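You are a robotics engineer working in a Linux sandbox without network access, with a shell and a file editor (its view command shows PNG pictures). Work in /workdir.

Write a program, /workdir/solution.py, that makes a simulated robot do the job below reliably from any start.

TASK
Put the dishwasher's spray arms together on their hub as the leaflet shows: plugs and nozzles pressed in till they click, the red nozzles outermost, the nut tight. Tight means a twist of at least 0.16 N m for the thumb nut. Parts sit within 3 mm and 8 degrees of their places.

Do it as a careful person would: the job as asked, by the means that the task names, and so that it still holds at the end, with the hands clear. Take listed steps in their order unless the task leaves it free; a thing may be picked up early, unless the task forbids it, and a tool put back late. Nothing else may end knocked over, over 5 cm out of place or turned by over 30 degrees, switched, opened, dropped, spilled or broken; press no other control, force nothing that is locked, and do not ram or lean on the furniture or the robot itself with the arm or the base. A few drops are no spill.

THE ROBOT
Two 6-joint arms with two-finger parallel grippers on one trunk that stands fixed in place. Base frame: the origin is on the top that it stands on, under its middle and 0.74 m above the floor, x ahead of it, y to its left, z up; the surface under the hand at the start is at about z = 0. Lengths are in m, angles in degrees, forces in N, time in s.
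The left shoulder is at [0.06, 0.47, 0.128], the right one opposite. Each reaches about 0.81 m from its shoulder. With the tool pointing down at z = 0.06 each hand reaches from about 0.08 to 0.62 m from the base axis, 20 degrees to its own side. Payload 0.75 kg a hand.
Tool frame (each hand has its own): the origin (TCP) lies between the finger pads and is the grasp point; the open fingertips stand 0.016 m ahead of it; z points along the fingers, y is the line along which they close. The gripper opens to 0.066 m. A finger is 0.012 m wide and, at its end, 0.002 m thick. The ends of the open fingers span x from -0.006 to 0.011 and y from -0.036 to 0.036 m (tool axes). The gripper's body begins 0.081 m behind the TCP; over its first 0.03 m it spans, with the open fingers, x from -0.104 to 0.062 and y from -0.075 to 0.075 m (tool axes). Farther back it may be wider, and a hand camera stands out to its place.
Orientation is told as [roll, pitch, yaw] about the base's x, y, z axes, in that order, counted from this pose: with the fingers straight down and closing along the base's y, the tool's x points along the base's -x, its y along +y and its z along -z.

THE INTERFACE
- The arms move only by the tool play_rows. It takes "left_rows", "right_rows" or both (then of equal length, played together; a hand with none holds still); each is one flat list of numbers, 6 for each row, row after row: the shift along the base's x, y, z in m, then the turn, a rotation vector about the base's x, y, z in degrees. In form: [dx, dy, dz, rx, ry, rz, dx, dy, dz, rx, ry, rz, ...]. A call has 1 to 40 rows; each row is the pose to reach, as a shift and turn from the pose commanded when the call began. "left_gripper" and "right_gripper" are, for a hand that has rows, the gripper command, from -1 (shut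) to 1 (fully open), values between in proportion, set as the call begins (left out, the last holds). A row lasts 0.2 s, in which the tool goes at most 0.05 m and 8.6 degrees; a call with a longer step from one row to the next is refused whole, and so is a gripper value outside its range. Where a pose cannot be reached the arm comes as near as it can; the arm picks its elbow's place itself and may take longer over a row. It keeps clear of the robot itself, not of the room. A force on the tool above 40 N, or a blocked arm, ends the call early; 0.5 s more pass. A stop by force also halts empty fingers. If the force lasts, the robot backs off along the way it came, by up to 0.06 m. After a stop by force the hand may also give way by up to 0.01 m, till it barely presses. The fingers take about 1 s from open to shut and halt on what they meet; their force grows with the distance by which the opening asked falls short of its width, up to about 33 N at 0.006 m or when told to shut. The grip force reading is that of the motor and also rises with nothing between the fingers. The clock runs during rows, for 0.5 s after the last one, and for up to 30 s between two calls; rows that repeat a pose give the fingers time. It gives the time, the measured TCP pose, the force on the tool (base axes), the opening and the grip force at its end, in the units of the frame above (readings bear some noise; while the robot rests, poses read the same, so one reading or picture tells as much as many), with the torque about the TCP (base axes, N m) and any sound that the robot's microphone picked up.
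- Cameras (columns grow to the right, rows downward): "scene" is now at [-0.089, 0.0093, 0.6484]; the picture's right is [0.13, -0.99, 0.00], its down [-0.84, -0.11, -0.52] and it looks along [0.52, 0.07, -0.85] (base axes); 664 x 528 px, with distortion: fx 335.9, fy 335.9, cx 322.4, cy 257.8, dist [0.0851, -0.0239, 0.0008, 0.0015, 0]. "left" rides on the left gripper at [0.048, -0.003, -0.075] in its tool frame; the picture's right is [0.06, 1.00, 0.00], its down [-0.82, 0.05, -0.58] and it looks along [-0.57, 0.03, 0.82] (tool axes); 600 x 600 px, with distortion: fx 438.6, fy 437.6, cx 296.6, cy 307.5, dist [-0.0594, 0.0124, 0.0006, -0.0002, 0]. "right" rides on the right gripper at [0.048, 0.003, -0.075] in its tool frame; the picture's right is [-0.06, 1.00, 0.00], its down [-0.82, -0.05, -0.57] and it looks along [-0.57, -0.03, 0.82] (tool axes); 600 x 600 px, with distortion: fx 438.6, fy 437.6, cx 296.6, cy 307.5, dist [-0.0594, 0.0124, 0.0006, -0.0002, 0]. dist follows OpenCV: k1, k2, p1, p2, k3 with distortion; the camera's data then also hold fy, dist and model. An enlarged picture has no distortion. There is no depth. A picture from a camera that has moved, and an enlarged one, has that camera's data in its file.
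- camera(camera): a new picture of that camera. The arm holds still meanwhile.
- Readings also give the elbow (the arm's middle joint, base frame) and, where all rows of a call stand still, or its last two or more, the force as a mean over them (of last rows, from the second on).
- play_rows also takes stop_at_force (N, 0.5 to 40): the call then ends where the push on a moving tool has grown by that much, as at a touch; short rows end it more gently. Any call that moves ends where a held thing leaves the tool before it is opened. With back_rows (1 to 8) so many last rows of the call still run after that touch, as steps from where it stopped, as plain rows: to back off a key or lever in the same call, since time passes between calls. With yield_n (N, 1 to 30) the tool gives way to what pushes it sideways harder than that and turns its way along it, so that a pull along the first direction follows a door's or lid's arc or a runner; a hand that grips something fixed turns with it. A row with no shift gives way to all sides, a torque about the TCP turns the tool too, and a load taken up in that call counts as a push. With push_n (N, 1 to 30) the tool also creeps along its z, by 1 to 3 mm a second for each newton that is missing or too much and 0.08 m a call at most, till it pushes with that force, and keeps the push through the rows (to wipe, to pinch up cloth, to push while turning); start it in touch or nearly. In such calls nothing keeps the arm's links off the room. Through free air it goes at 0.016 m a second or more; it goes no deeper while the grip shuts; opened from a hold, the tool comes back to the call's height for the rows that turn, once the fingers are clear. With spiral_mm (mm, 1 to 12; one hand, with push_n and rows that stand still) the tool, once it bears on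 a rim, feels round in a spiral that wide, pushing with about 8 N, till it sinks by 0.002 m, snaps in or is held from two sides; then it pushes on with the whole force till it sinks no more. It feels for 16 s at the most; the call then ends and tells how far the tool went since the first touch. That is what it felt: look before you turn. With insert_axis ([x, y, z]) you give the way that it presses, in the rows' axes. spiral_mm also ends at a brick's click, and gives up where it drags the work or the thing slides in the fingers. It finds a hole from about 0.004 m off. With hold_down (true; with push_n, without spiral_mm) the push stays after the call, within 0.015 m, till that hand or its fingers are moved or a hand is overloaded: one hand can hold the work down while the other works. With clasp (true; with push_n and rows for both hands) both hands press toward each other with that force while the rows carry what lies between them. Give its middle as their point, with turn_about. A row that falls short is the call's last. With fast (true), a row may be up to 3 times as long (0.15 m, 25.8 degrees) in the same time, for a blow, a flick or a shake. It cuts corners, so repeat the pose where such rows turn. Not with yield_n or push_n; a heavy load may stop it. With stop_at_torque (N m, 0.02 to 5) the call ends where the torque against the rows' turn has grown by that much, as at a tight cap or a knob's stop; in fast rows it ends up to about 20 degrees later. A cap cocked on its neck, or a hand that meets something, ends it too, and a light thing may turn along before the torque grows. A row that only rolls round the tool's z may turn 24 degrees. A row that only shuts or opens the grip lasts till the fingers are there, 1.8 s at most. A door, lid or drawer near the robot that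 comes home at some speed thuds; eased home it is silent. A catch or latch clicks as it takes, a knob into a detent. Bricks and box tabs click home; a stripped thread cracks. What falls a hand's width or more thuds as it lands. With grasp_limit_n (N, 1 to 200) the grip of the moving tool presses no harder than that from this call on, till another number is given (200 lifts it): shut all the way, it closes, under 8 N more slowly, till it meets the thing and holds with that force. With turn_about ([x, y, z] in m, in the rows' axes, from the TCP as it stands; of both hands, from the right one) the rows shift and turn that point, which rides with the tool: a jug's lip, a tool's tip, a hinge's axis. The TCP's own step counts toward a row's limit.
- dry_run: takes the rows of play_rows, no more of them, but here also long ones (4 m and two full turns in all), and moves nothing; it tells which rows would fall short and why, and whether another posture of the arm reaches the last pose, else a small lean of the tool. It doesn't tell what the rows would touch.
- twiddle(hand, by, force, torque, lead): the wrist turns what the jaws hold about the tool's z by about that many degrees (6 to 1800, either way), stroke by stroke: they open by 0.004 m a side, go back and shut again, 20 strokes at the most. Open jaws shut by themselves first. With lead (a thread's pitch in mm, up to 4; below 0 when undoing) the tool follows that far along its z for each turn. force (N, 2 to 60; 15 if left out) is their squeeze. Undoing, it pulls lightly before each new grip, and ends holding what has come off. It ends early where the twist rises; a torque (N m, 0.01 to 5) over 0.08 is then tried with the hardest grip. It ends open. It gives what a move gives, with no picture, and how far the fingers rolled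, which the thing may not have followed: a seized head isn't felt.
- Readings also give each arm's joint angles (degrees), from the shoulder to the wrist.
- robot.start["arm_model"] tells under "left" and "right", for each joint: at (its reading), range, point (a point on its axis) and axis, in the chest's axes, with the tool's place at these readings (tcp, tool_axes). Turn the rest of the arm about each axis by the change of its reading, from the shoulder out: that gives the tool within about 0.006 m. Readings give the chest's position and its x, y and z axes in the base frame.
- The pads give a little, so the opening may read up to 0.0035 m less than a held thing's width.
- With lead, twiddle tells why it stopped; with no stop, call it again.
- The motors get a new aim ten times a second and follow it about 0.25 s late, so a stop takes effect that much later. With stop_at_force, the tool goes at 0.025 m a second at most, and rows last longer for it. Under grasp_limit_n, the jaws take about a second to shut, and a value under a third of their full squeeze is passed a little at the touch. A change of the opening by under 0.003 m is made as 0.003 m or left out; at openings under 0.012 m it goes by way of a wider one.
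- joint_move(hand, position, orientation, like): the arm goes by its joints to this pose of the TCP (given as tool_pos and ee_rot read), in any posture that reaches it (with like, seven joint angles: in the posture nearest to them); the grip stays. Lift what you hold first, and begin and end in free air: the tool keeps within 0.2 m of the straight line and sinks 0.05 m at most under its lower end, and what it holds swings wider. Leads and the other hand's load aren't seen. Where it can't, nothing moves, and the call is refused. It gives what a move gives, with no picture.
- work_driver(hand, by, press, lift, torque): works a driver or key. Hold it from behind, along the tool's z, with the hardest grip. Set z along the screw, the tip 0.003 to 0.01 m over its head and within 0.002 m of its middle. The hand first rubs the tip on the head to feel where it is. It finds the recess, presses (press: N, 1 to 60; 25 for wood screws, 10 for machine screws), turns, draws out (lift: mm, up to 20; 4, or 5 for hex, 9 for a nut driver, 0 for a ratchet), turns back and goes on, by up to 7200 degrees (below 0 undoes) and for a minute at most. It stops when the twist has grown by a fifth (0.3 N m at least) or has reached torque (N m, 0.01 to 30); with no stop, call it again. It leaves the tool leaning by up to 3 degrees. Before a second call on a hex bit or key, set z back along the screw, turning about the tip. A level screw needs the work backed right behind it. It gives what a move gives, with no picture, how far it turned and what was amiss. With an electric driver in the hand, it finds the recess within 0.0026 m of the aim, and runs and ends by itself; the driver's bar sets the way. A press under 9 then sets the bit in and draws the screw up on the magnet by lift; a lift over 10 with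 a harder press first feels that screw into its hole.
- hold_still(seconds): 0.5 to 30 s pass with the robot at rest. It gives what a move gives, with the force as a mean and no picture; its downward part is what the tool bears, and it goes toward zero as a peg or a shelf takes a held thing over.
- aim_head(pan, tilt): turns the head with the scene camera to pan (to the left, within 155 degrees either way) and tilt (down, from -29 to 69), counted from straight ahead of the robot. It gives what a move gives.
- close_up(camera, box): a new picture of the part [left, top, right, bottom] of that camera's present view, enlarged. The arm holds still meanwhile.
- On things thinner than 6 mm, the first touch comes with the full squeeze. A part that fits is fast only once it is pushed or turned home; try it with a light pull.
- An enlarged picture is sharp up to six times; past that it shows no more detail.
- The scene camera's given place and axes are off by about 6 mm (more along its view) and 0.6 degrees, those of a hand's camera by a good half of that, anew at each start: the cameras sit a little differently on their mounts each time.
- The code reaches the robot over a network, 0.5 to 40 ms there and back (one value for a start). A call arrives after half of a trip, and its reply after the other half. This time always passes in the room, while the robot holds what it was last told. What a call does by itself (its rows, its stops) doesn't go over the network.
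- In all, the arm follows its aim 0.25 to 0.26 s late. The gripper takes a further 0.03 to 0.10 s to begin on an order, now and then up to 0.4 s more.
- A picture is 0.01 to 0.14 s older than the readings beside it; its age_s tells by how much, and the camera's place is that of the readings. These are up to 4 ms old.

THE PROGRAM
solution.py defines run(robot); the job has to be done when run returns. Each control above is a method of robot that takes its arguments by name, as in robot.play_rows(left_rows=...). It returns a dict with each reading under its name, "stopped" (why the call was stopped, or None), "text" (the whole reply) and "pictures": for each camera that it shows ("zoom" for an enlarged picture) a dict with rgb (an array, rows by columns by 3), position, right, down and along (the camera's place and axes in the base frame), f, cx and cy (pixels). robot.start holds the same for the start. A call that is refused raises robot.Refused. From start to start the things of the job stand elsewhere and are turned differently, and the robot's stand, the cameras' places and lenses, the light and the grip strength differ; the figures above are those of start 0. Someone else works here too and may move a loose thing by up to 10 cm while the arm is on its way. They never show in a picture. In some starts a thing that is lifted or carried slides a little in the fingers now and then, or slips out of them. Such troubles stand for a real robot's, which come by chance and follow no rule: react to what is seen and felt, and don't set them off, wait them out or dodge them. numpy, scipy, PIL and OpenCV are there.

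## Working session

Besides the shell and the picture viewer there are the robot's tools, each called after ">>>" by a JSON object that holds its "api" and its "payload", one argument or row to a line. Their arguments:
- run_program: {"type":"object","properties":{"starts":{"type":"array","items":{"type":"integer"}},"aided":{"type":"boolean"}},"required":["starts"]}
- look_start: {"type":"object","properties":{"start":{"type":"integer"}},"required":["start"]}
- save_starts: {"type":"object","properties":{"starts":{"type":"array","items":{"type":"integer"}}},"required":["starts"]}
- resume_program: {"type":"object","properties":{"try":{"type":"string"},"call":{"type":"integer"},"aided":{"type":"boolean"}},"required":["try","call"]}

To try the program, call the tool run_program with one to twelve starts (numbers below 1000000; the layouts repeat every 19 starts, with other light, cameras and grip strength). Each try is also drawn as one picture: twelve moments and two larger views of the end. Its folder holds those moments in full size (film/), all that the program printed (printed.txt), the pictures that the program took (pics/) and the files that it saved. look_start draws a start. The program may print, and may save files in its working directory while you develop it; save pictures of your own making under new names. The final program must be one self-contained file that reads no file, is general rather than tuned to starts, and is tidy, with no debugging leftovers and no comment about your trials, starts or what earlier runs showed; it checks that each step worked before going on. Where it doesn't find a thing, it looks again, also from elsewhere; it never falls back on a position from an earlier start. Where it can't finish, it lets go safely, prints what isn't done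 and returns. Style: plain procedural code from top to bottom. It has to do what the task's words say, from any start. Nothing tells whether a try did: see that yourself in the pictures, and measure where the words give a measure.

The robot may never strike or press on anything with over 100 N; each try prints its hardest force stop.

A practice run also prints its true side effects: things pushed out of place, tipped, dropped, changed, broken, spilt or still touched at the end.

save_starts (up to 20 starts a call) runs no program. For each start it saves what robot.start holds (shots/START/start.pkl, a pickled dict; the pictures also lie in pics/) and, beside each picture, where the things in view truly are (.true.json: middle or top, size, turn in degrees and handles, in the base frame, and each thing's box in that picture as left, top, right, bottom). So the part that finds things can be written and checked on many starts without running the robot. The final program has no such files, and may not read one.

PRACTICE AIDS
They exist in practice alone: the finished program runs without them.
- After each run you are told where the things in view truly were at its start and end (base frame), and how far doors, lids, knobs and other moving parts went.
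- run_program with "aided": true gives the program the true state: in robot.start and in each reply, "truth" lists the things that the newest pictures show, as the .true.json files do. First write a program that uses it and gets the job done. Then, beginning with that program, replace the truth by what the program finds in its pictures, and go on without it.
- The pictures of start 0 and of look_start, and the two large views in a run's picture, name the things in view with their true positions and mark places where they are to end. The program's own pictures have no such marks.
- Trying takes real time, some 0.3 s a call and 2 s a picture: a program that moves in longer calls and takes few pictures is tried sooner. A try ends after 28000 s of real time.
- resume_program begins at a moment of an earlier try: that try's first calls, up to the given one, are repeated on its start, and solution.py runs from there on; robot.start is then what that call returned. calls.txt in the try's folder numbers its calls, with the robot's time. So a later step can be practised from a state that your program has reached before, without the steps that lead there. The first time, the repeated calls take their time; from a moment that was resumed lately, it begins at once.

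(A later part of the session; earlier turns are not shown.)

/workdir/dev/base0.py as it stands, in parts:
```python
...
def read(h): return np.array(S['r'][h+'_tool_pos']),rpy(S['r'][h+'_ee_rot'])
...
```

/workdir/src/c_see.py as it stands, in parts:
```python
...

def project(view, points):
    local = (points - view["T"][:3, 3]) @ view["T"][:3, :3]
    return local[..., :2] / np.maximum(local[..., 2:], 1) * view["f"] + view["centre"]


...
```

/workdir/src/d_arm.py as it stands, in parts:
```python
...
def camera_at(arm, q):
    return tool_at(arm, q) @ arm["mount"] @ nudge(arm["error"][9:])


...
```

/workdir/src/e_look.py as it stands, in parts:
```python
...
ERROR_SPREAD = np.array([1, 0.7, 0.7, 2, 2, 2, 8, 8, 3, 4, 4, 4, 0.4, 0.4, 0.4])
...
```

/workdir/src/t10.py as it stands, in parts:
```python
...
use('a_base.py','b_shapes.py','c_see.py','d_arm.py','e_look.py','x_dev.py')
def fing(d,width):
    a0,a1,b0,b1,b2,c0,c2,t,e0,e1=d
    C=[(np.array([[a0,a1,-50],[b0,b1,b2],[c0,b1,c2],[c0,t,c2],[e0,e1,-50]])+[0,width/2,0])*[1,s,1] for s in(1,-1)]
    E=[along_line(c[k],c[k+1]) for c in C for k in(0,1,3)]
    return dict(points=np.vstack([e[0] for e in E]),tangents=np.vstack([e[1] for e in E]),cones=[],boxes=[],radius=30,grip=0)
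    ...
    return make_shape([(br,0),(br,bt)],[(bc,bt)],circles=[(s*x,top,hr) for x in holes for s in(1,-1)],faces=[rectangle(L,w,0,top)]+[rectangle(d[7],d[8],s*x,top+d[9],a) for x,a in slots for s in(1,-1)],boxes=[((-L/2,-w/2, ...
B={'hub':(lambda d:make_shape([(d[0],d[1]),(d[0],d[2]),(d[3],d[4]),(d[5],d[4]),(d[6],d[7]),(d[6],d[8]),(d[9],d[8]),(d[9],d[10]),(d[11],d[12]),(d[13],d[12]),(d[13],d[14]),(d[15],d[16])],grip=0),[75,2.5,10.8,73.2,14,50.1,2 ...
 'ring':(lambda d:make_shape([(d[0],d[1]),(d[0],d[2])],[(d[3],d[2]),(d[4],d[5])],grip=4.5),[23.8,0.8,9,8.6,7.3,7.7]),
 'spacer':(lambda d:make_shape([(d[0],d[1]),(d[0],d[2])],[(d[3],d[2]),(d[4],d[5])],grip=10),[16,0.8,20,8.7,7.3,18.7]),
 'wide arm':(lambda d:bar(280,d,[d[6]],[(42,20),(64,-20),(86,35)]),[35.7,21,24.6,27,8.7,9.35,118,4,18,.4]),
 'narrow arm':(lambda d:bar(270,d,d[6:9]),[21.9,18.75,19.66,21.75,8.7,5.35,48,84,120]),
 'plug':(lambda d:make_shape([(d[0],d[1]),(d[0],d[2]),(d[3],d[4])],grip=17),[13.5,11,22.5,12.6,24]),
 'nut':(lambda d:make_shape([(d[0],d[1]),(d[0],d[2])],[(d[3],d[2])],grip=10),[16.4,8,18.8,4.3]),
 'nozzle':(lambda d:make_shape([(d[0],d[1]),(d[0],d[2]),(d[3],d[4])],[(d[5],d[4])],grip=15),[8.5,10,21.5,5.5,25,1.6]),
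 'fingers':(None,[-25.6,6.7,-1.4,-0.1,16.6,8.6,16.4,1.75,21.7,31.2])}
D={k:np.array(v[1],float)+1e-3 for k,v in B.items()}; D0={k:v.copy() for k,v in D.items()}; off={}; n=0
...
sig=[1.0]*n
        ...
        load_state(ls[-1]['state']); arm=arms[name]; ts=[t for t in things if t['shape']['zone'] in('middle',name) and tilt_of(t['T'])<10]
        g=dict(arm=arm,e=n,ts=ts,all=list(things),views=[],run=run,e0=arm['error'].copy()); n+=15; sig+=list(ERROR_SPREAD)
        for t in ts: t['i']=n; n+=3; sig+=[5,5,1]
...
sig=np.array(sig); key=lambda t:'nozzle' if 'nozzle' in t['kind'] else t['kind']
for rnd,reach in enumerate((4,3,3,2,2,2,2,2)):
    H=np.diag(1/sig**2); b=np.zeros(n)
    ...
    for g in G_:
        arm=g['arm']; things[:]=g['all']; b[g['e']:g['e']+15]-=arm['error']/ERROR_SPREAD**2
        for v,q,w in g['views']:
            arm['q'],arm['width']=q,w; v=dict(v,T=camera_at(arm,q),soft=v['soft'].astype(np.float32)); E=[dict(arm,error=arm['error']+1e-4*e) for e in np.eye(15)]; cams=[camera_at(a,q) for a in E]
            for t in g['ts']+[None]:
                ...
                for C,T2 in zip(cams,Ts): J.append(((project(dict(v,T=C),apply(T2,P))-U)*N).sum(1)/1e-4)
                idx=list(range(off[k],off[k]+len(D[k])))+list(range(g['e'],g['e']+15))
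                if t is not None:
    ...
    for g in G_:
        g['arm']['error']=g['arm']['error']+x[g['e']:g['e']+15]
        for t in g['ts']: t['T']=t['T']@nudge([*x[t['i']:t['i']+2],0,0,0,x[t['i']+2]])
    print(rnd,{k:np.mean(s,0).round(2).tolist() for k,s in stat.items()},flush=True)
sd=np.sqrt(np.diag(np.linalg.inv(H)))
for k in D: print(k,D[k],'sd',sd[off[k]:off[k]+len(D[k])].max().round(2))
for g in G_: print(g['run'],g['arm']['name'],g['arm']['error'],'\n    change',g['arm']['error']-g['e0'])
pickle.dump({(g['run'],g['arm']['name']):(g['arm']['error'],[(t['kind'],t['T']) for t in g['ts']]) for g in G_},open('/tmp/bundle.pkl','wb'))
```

View /tmp/a.png

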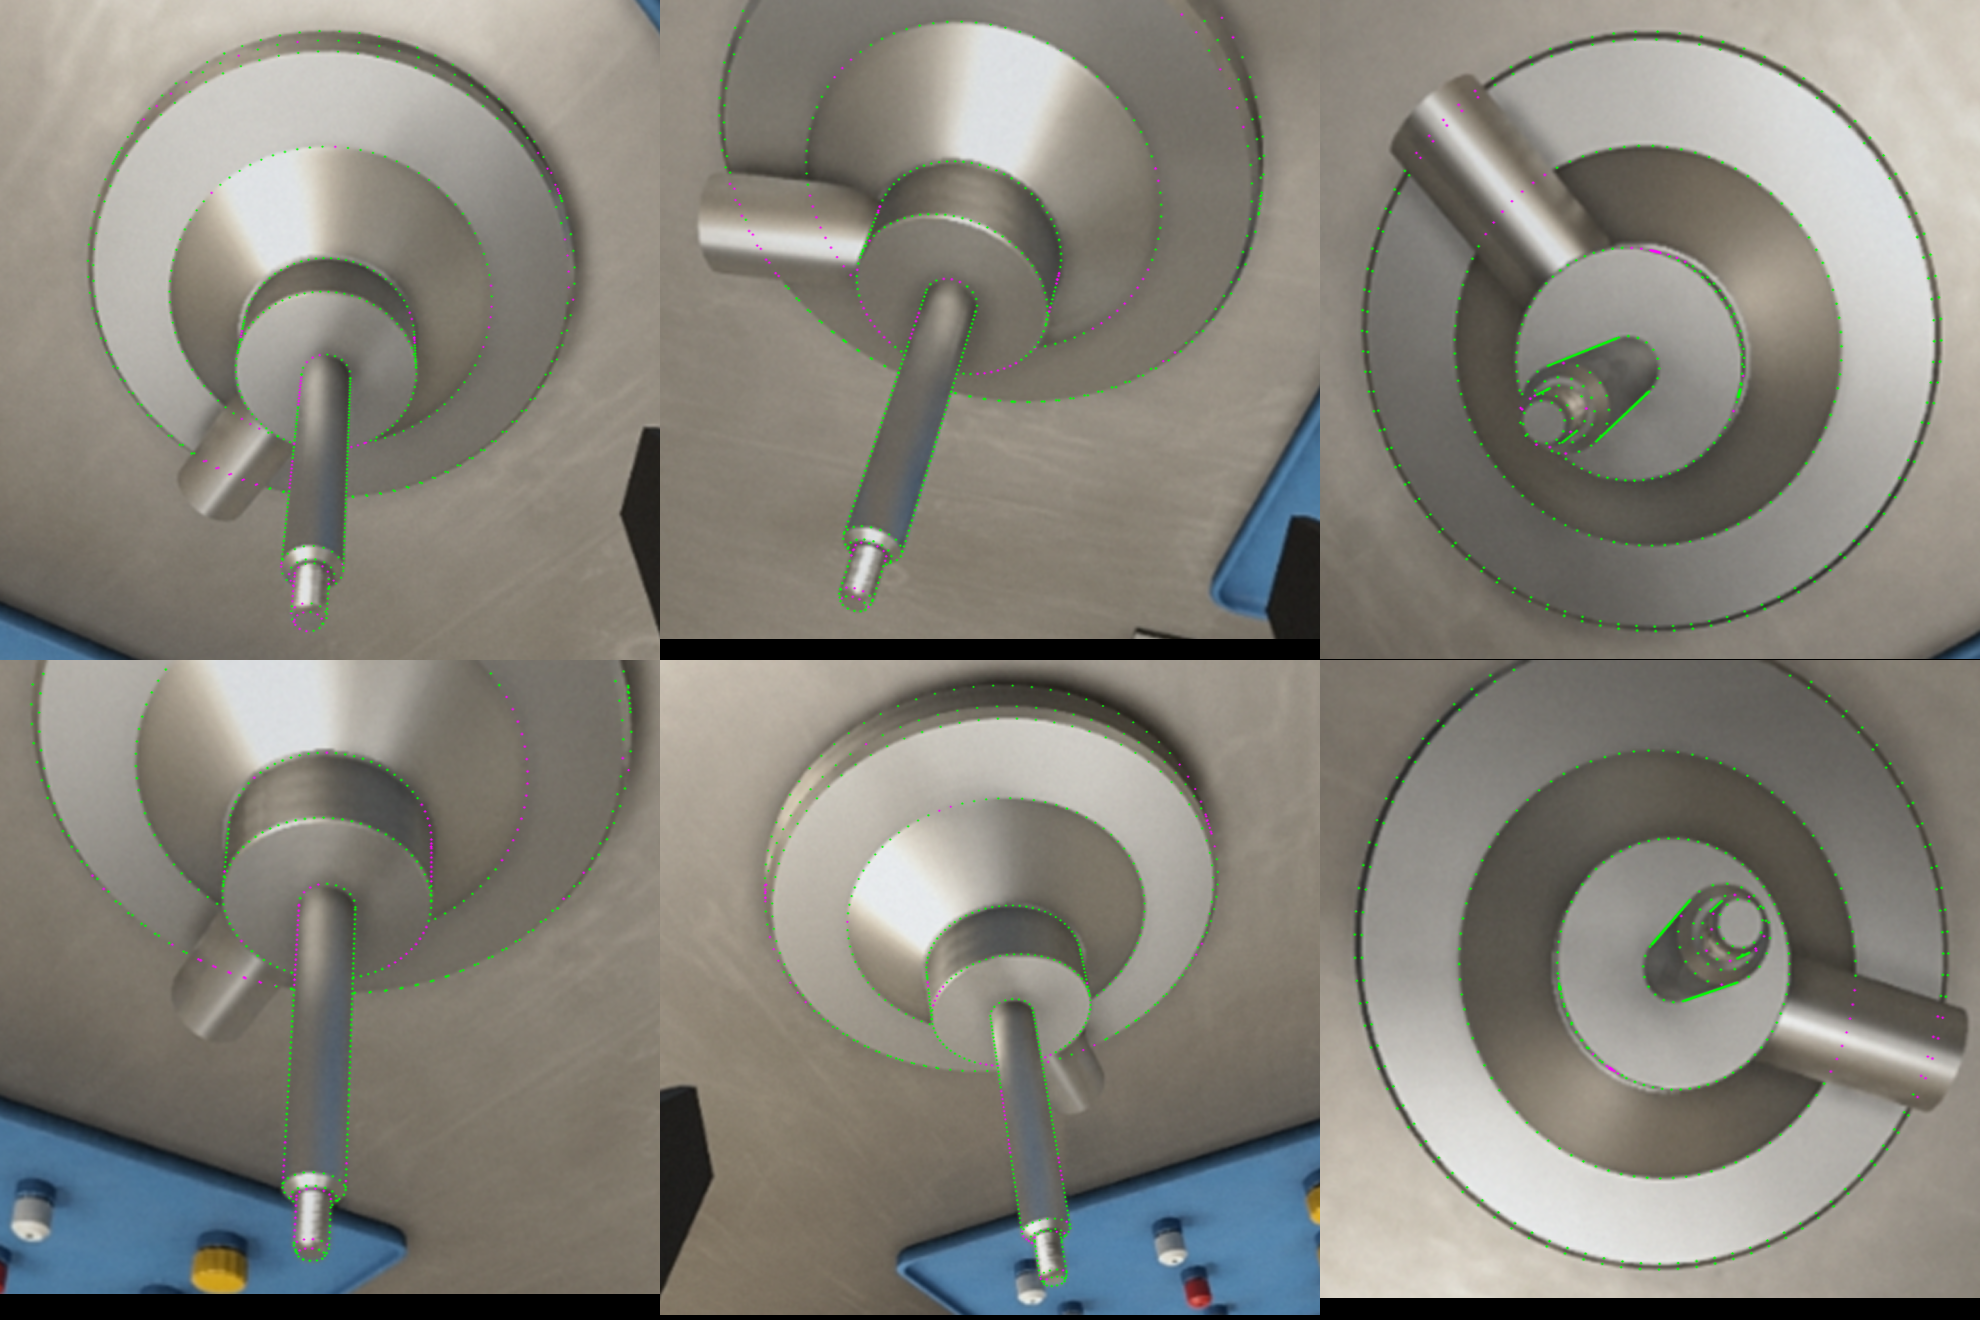

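```bash
cd /workdir/src; python3 - <<'E'
s=open('t10.py').read()
s=s.replace("n+=15; sig+=list(ERROR_SPREAD)","n+=19; sig+=list(ERROR_SPREAD)+[0.01,3,3,0.01]; g['lens']=np.zeros(4)")
s=s.replace("v=dict(v,T=camera_at(arm,q),soft=v['soft'].astype(np.float32));","v=dict(v,T=camera_at(arm,q),soft=v['soft'].astype(np.float32),f=v['f']*(1+g['lens'][0]),centre=v['centre']+g['lens'][1:3],k=g['lens'][3]);")
s=s.replace("                idx=list(range(off[k],off[k]+len(D[k])))+list(range(g['e'],g['e']+15))","                R=U-v['centre']; J+=[(R*N).sum(1),N[:,0],N[:,1],(R*N).sum(1)*((R/v['f'])**2).sum(1)]\n                idx=list(range(off[k],off[k]+len(D[k])))+list(range(g['e'],g['e']+19))")
s=s.replace("        g['arm']['error']=g['arm']['error']+x[g['e']:g['e']+15]","        g['arm']['error']=g['arm']['error']+x[g['e']:g['e']+15]; g['lens']+=x[g['e']+15:g['e']+19]")
s=s.replace("b[g['e']:g['e']+15]-=arm['error']/ERROR_SPREAD**2","b[g['e']:g['e']+19]-=np.r_[arm['error'],g['lens']]/sig[g['e']:g['e']+19]**2")
s=s.replace("'\\n    change',g['arm']['error']-g['e0'])","'lens',g['lens']*[100,1,1,100],sd[g['e']+15:g['e']+19]*[100,1,1,100])")
s=s.replace("def fing(d,width):","""def project(view, points):
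    local = (points - view["T"][:3, 3]) @ view["T"][:3, :3]; p=local[..., :2] / np.maximum(local[..., 2:], 1)
    return p*(1+view.get('k',0)*np.minimum((p*p).sum(-1,keepdims=True),2)) * view["f"] + view["centre"]
def fing(d,width):""")
s=s.replace("[75,2.5,10.8,73.2,14,50.1,25.8,29.3,49.4,7,129.1,5.05,131.1,3.7,143.8,3,145]","[75,3,11.7,73,13.6,49.9,25.65,29.2,49,6.96,128.6,5.05,130.8,3.8,143,3,144.8]").replace("[23.8,0.8,9,8.6,7.3,7.7]","[23.9,.45,8.45,7.25,7.3,7.7]").replace("[16,0.8,20,8.7,7.3,18.7]","[15.86,.45,19.55,8.7,7.3,18.7]").replace("[35.7,21,24.6,27,8.7,9.35,118,4,18,.4]","[35.9,21.8,24.95,27.7,8.7,9.15,118,4,18,.5]").replace("[21.9,18.75,19.66,21.75,8.7,5.35,","[21.95,18.8,19.87,21.66,8.7,5.28,").replace("[13.5,11,22.5,12.6,24]","[13.72,10.9,22.26,12.65,23.9]").replace("[16.4,8,18.8,4.3]","[16.65,6.95,18,4.3]").replace("[8.5,10,21.5,5.5,25,1.6]","[8.47,10.1,21.65,5.53,24.9,1.45]").replace("[-25.6,6.7,-1.4,-0.1,16.6,8.6,16.4,1.75,21.7,31.2]","[-25.25,6.5,-1.7,.07,16.33,8.36,16.06,1.6,21.3,31.4]")
s=s.replace("        g=dict(arm=arm","        for t in ts: t['T'][2,3]=4.5*(t['T'][2,3]>2)\n        g=dict(arm=arm").replace("(4,3,3,2,2,2,2,2)","(4,3,3,2,2,2,2,2,2,2,2,2)").replace("    print(rnd,{","    if rnd%11==0: print(rnd,{").replace("/tmp/bundle.pkl","/tmp/bundle2.pkl")
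open('t10b.py','w').write(s)
E
export OMP_NUM_THREADS=1; time python3 t10b.py
```

```text
0 {'hub': [0.71, 0.63], 'spacer': [0.54, 0.65], 'fingers': [0.65, 0.31], 'narrow arm': [0.56, 0.66], 'wide arm': [0.54, 0.66], 'ring': [0.59, 0.63], 'nozzle': [0.65, 0.63], 'plug': [0.54, 0.69], 'nut': [0.48, 0.66]}
11 {'hub': [0.79, 0.57], 'spacer': [0.84, 0.54], 'fingers': [0.99, 0.22], 'narrow arm': [0.86, 0.53], 'wide arm': [0.89, 0.5], 'ring': [0.84, 0.5], 'nozzle': [0.91, 0.42], 'plug': [0.87, 0.53], 'nut': [0.77, 0.6]}
hub [ 75.07   2.59  11.25  73.    13.08  49.92  25.66  28.69  48.51   6.96 128.09   5.06 130.32   3.81 142.42   2.96 144.31] sd 0.14
ring [23.91 -0.02  7.96  7.2   7.3   7.7 ] sd 1.0
spacer [15.9   0.05 18.77  7.01  7.13 18.23] sd 0.1
wide arm [ 35.89  21.31  24.95  27.19   8.71   9.13 117.87   4.05  18.02   0.5 ] sd 0.09
narrow arm [ 21.93  18.34  19.87  21.15   8.61   5.28  47.89  83.85 119.91] sd 0.09
plug [13.71 10.7  22.03 13.74 22.29] sd 0.1
nut [16.67  6.66 17.71  4.32] sd 0.12
nozzle [ 8.47  9.82 21.36  5.53 24.58  1.45] sd 0.11
fingers [-25.1    6.42  -1.7    0.07  16.2    8.3   16.01   1.84  21.28  31.3 ] sd 0.53
012_start0 left [ 0.05 -0.14 -0.07  0.86 -0.82  2.04 -2.95  1.32 -1.88  3.26 -1.68  5.99  0.06  0.2   0.24] lens [ 0.47 -1.05 -0.03  0.01] [0.04 0.21 0.24 0.08]
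012_start0 right [-0.34 -0.05 -0.04 -1.44 -1.92  1.21 -5.21 -1.16 -1.18  2.14 -0.45  3.56  0.45  0.05  0.2 ] lens [-0.03 -0.1  -1.02  0.18] [0.04 0.21 0.26 0.07]
012_start6 left [-0.49  0.33  0.08 -1.23  3.   -0.09  4.22  0.73  0.31  0.93 -0.18 -1.59  0.14  0.23  0.06] lens [-0.1   0.08  0.41 -0.04] [0.04 0.2  0.23 0.07]
012_start6 right [ 0.15  0.09  0.09  0.72  1.31 -3.31  8.31  2.45 -0.56  2.76  0.57 -2.44  0.31  0.08 -0.33] lens [ 0.01 -0.77 -0.2   0.26] [0.04 0.19 0.26 0.08]
012_start13 left [-0.2  -0.04  0.11 -1.17  0.78 -0.64  2.06  0.75 -1.07 -1.75  6.   -2.03 -0.22  0.21 -0.01] lens [-0.09 -0.55 -0.02  0.01] [0.04 0.2  0.25 0.08]
012_start13 right [ 0.14 -0.57  0.79 -0.43 -0.65  1.09  3.34  1.22 -1.02 -3.59 -0.59 -1.25 -0.34 -0.3  -0.13] lens [-0.07 -0.87 -1.5   0.05] [0.05 0.24 0.29 0.08]
real	1m8.498s
user	1m7.791s
sys	0m0.591s
```

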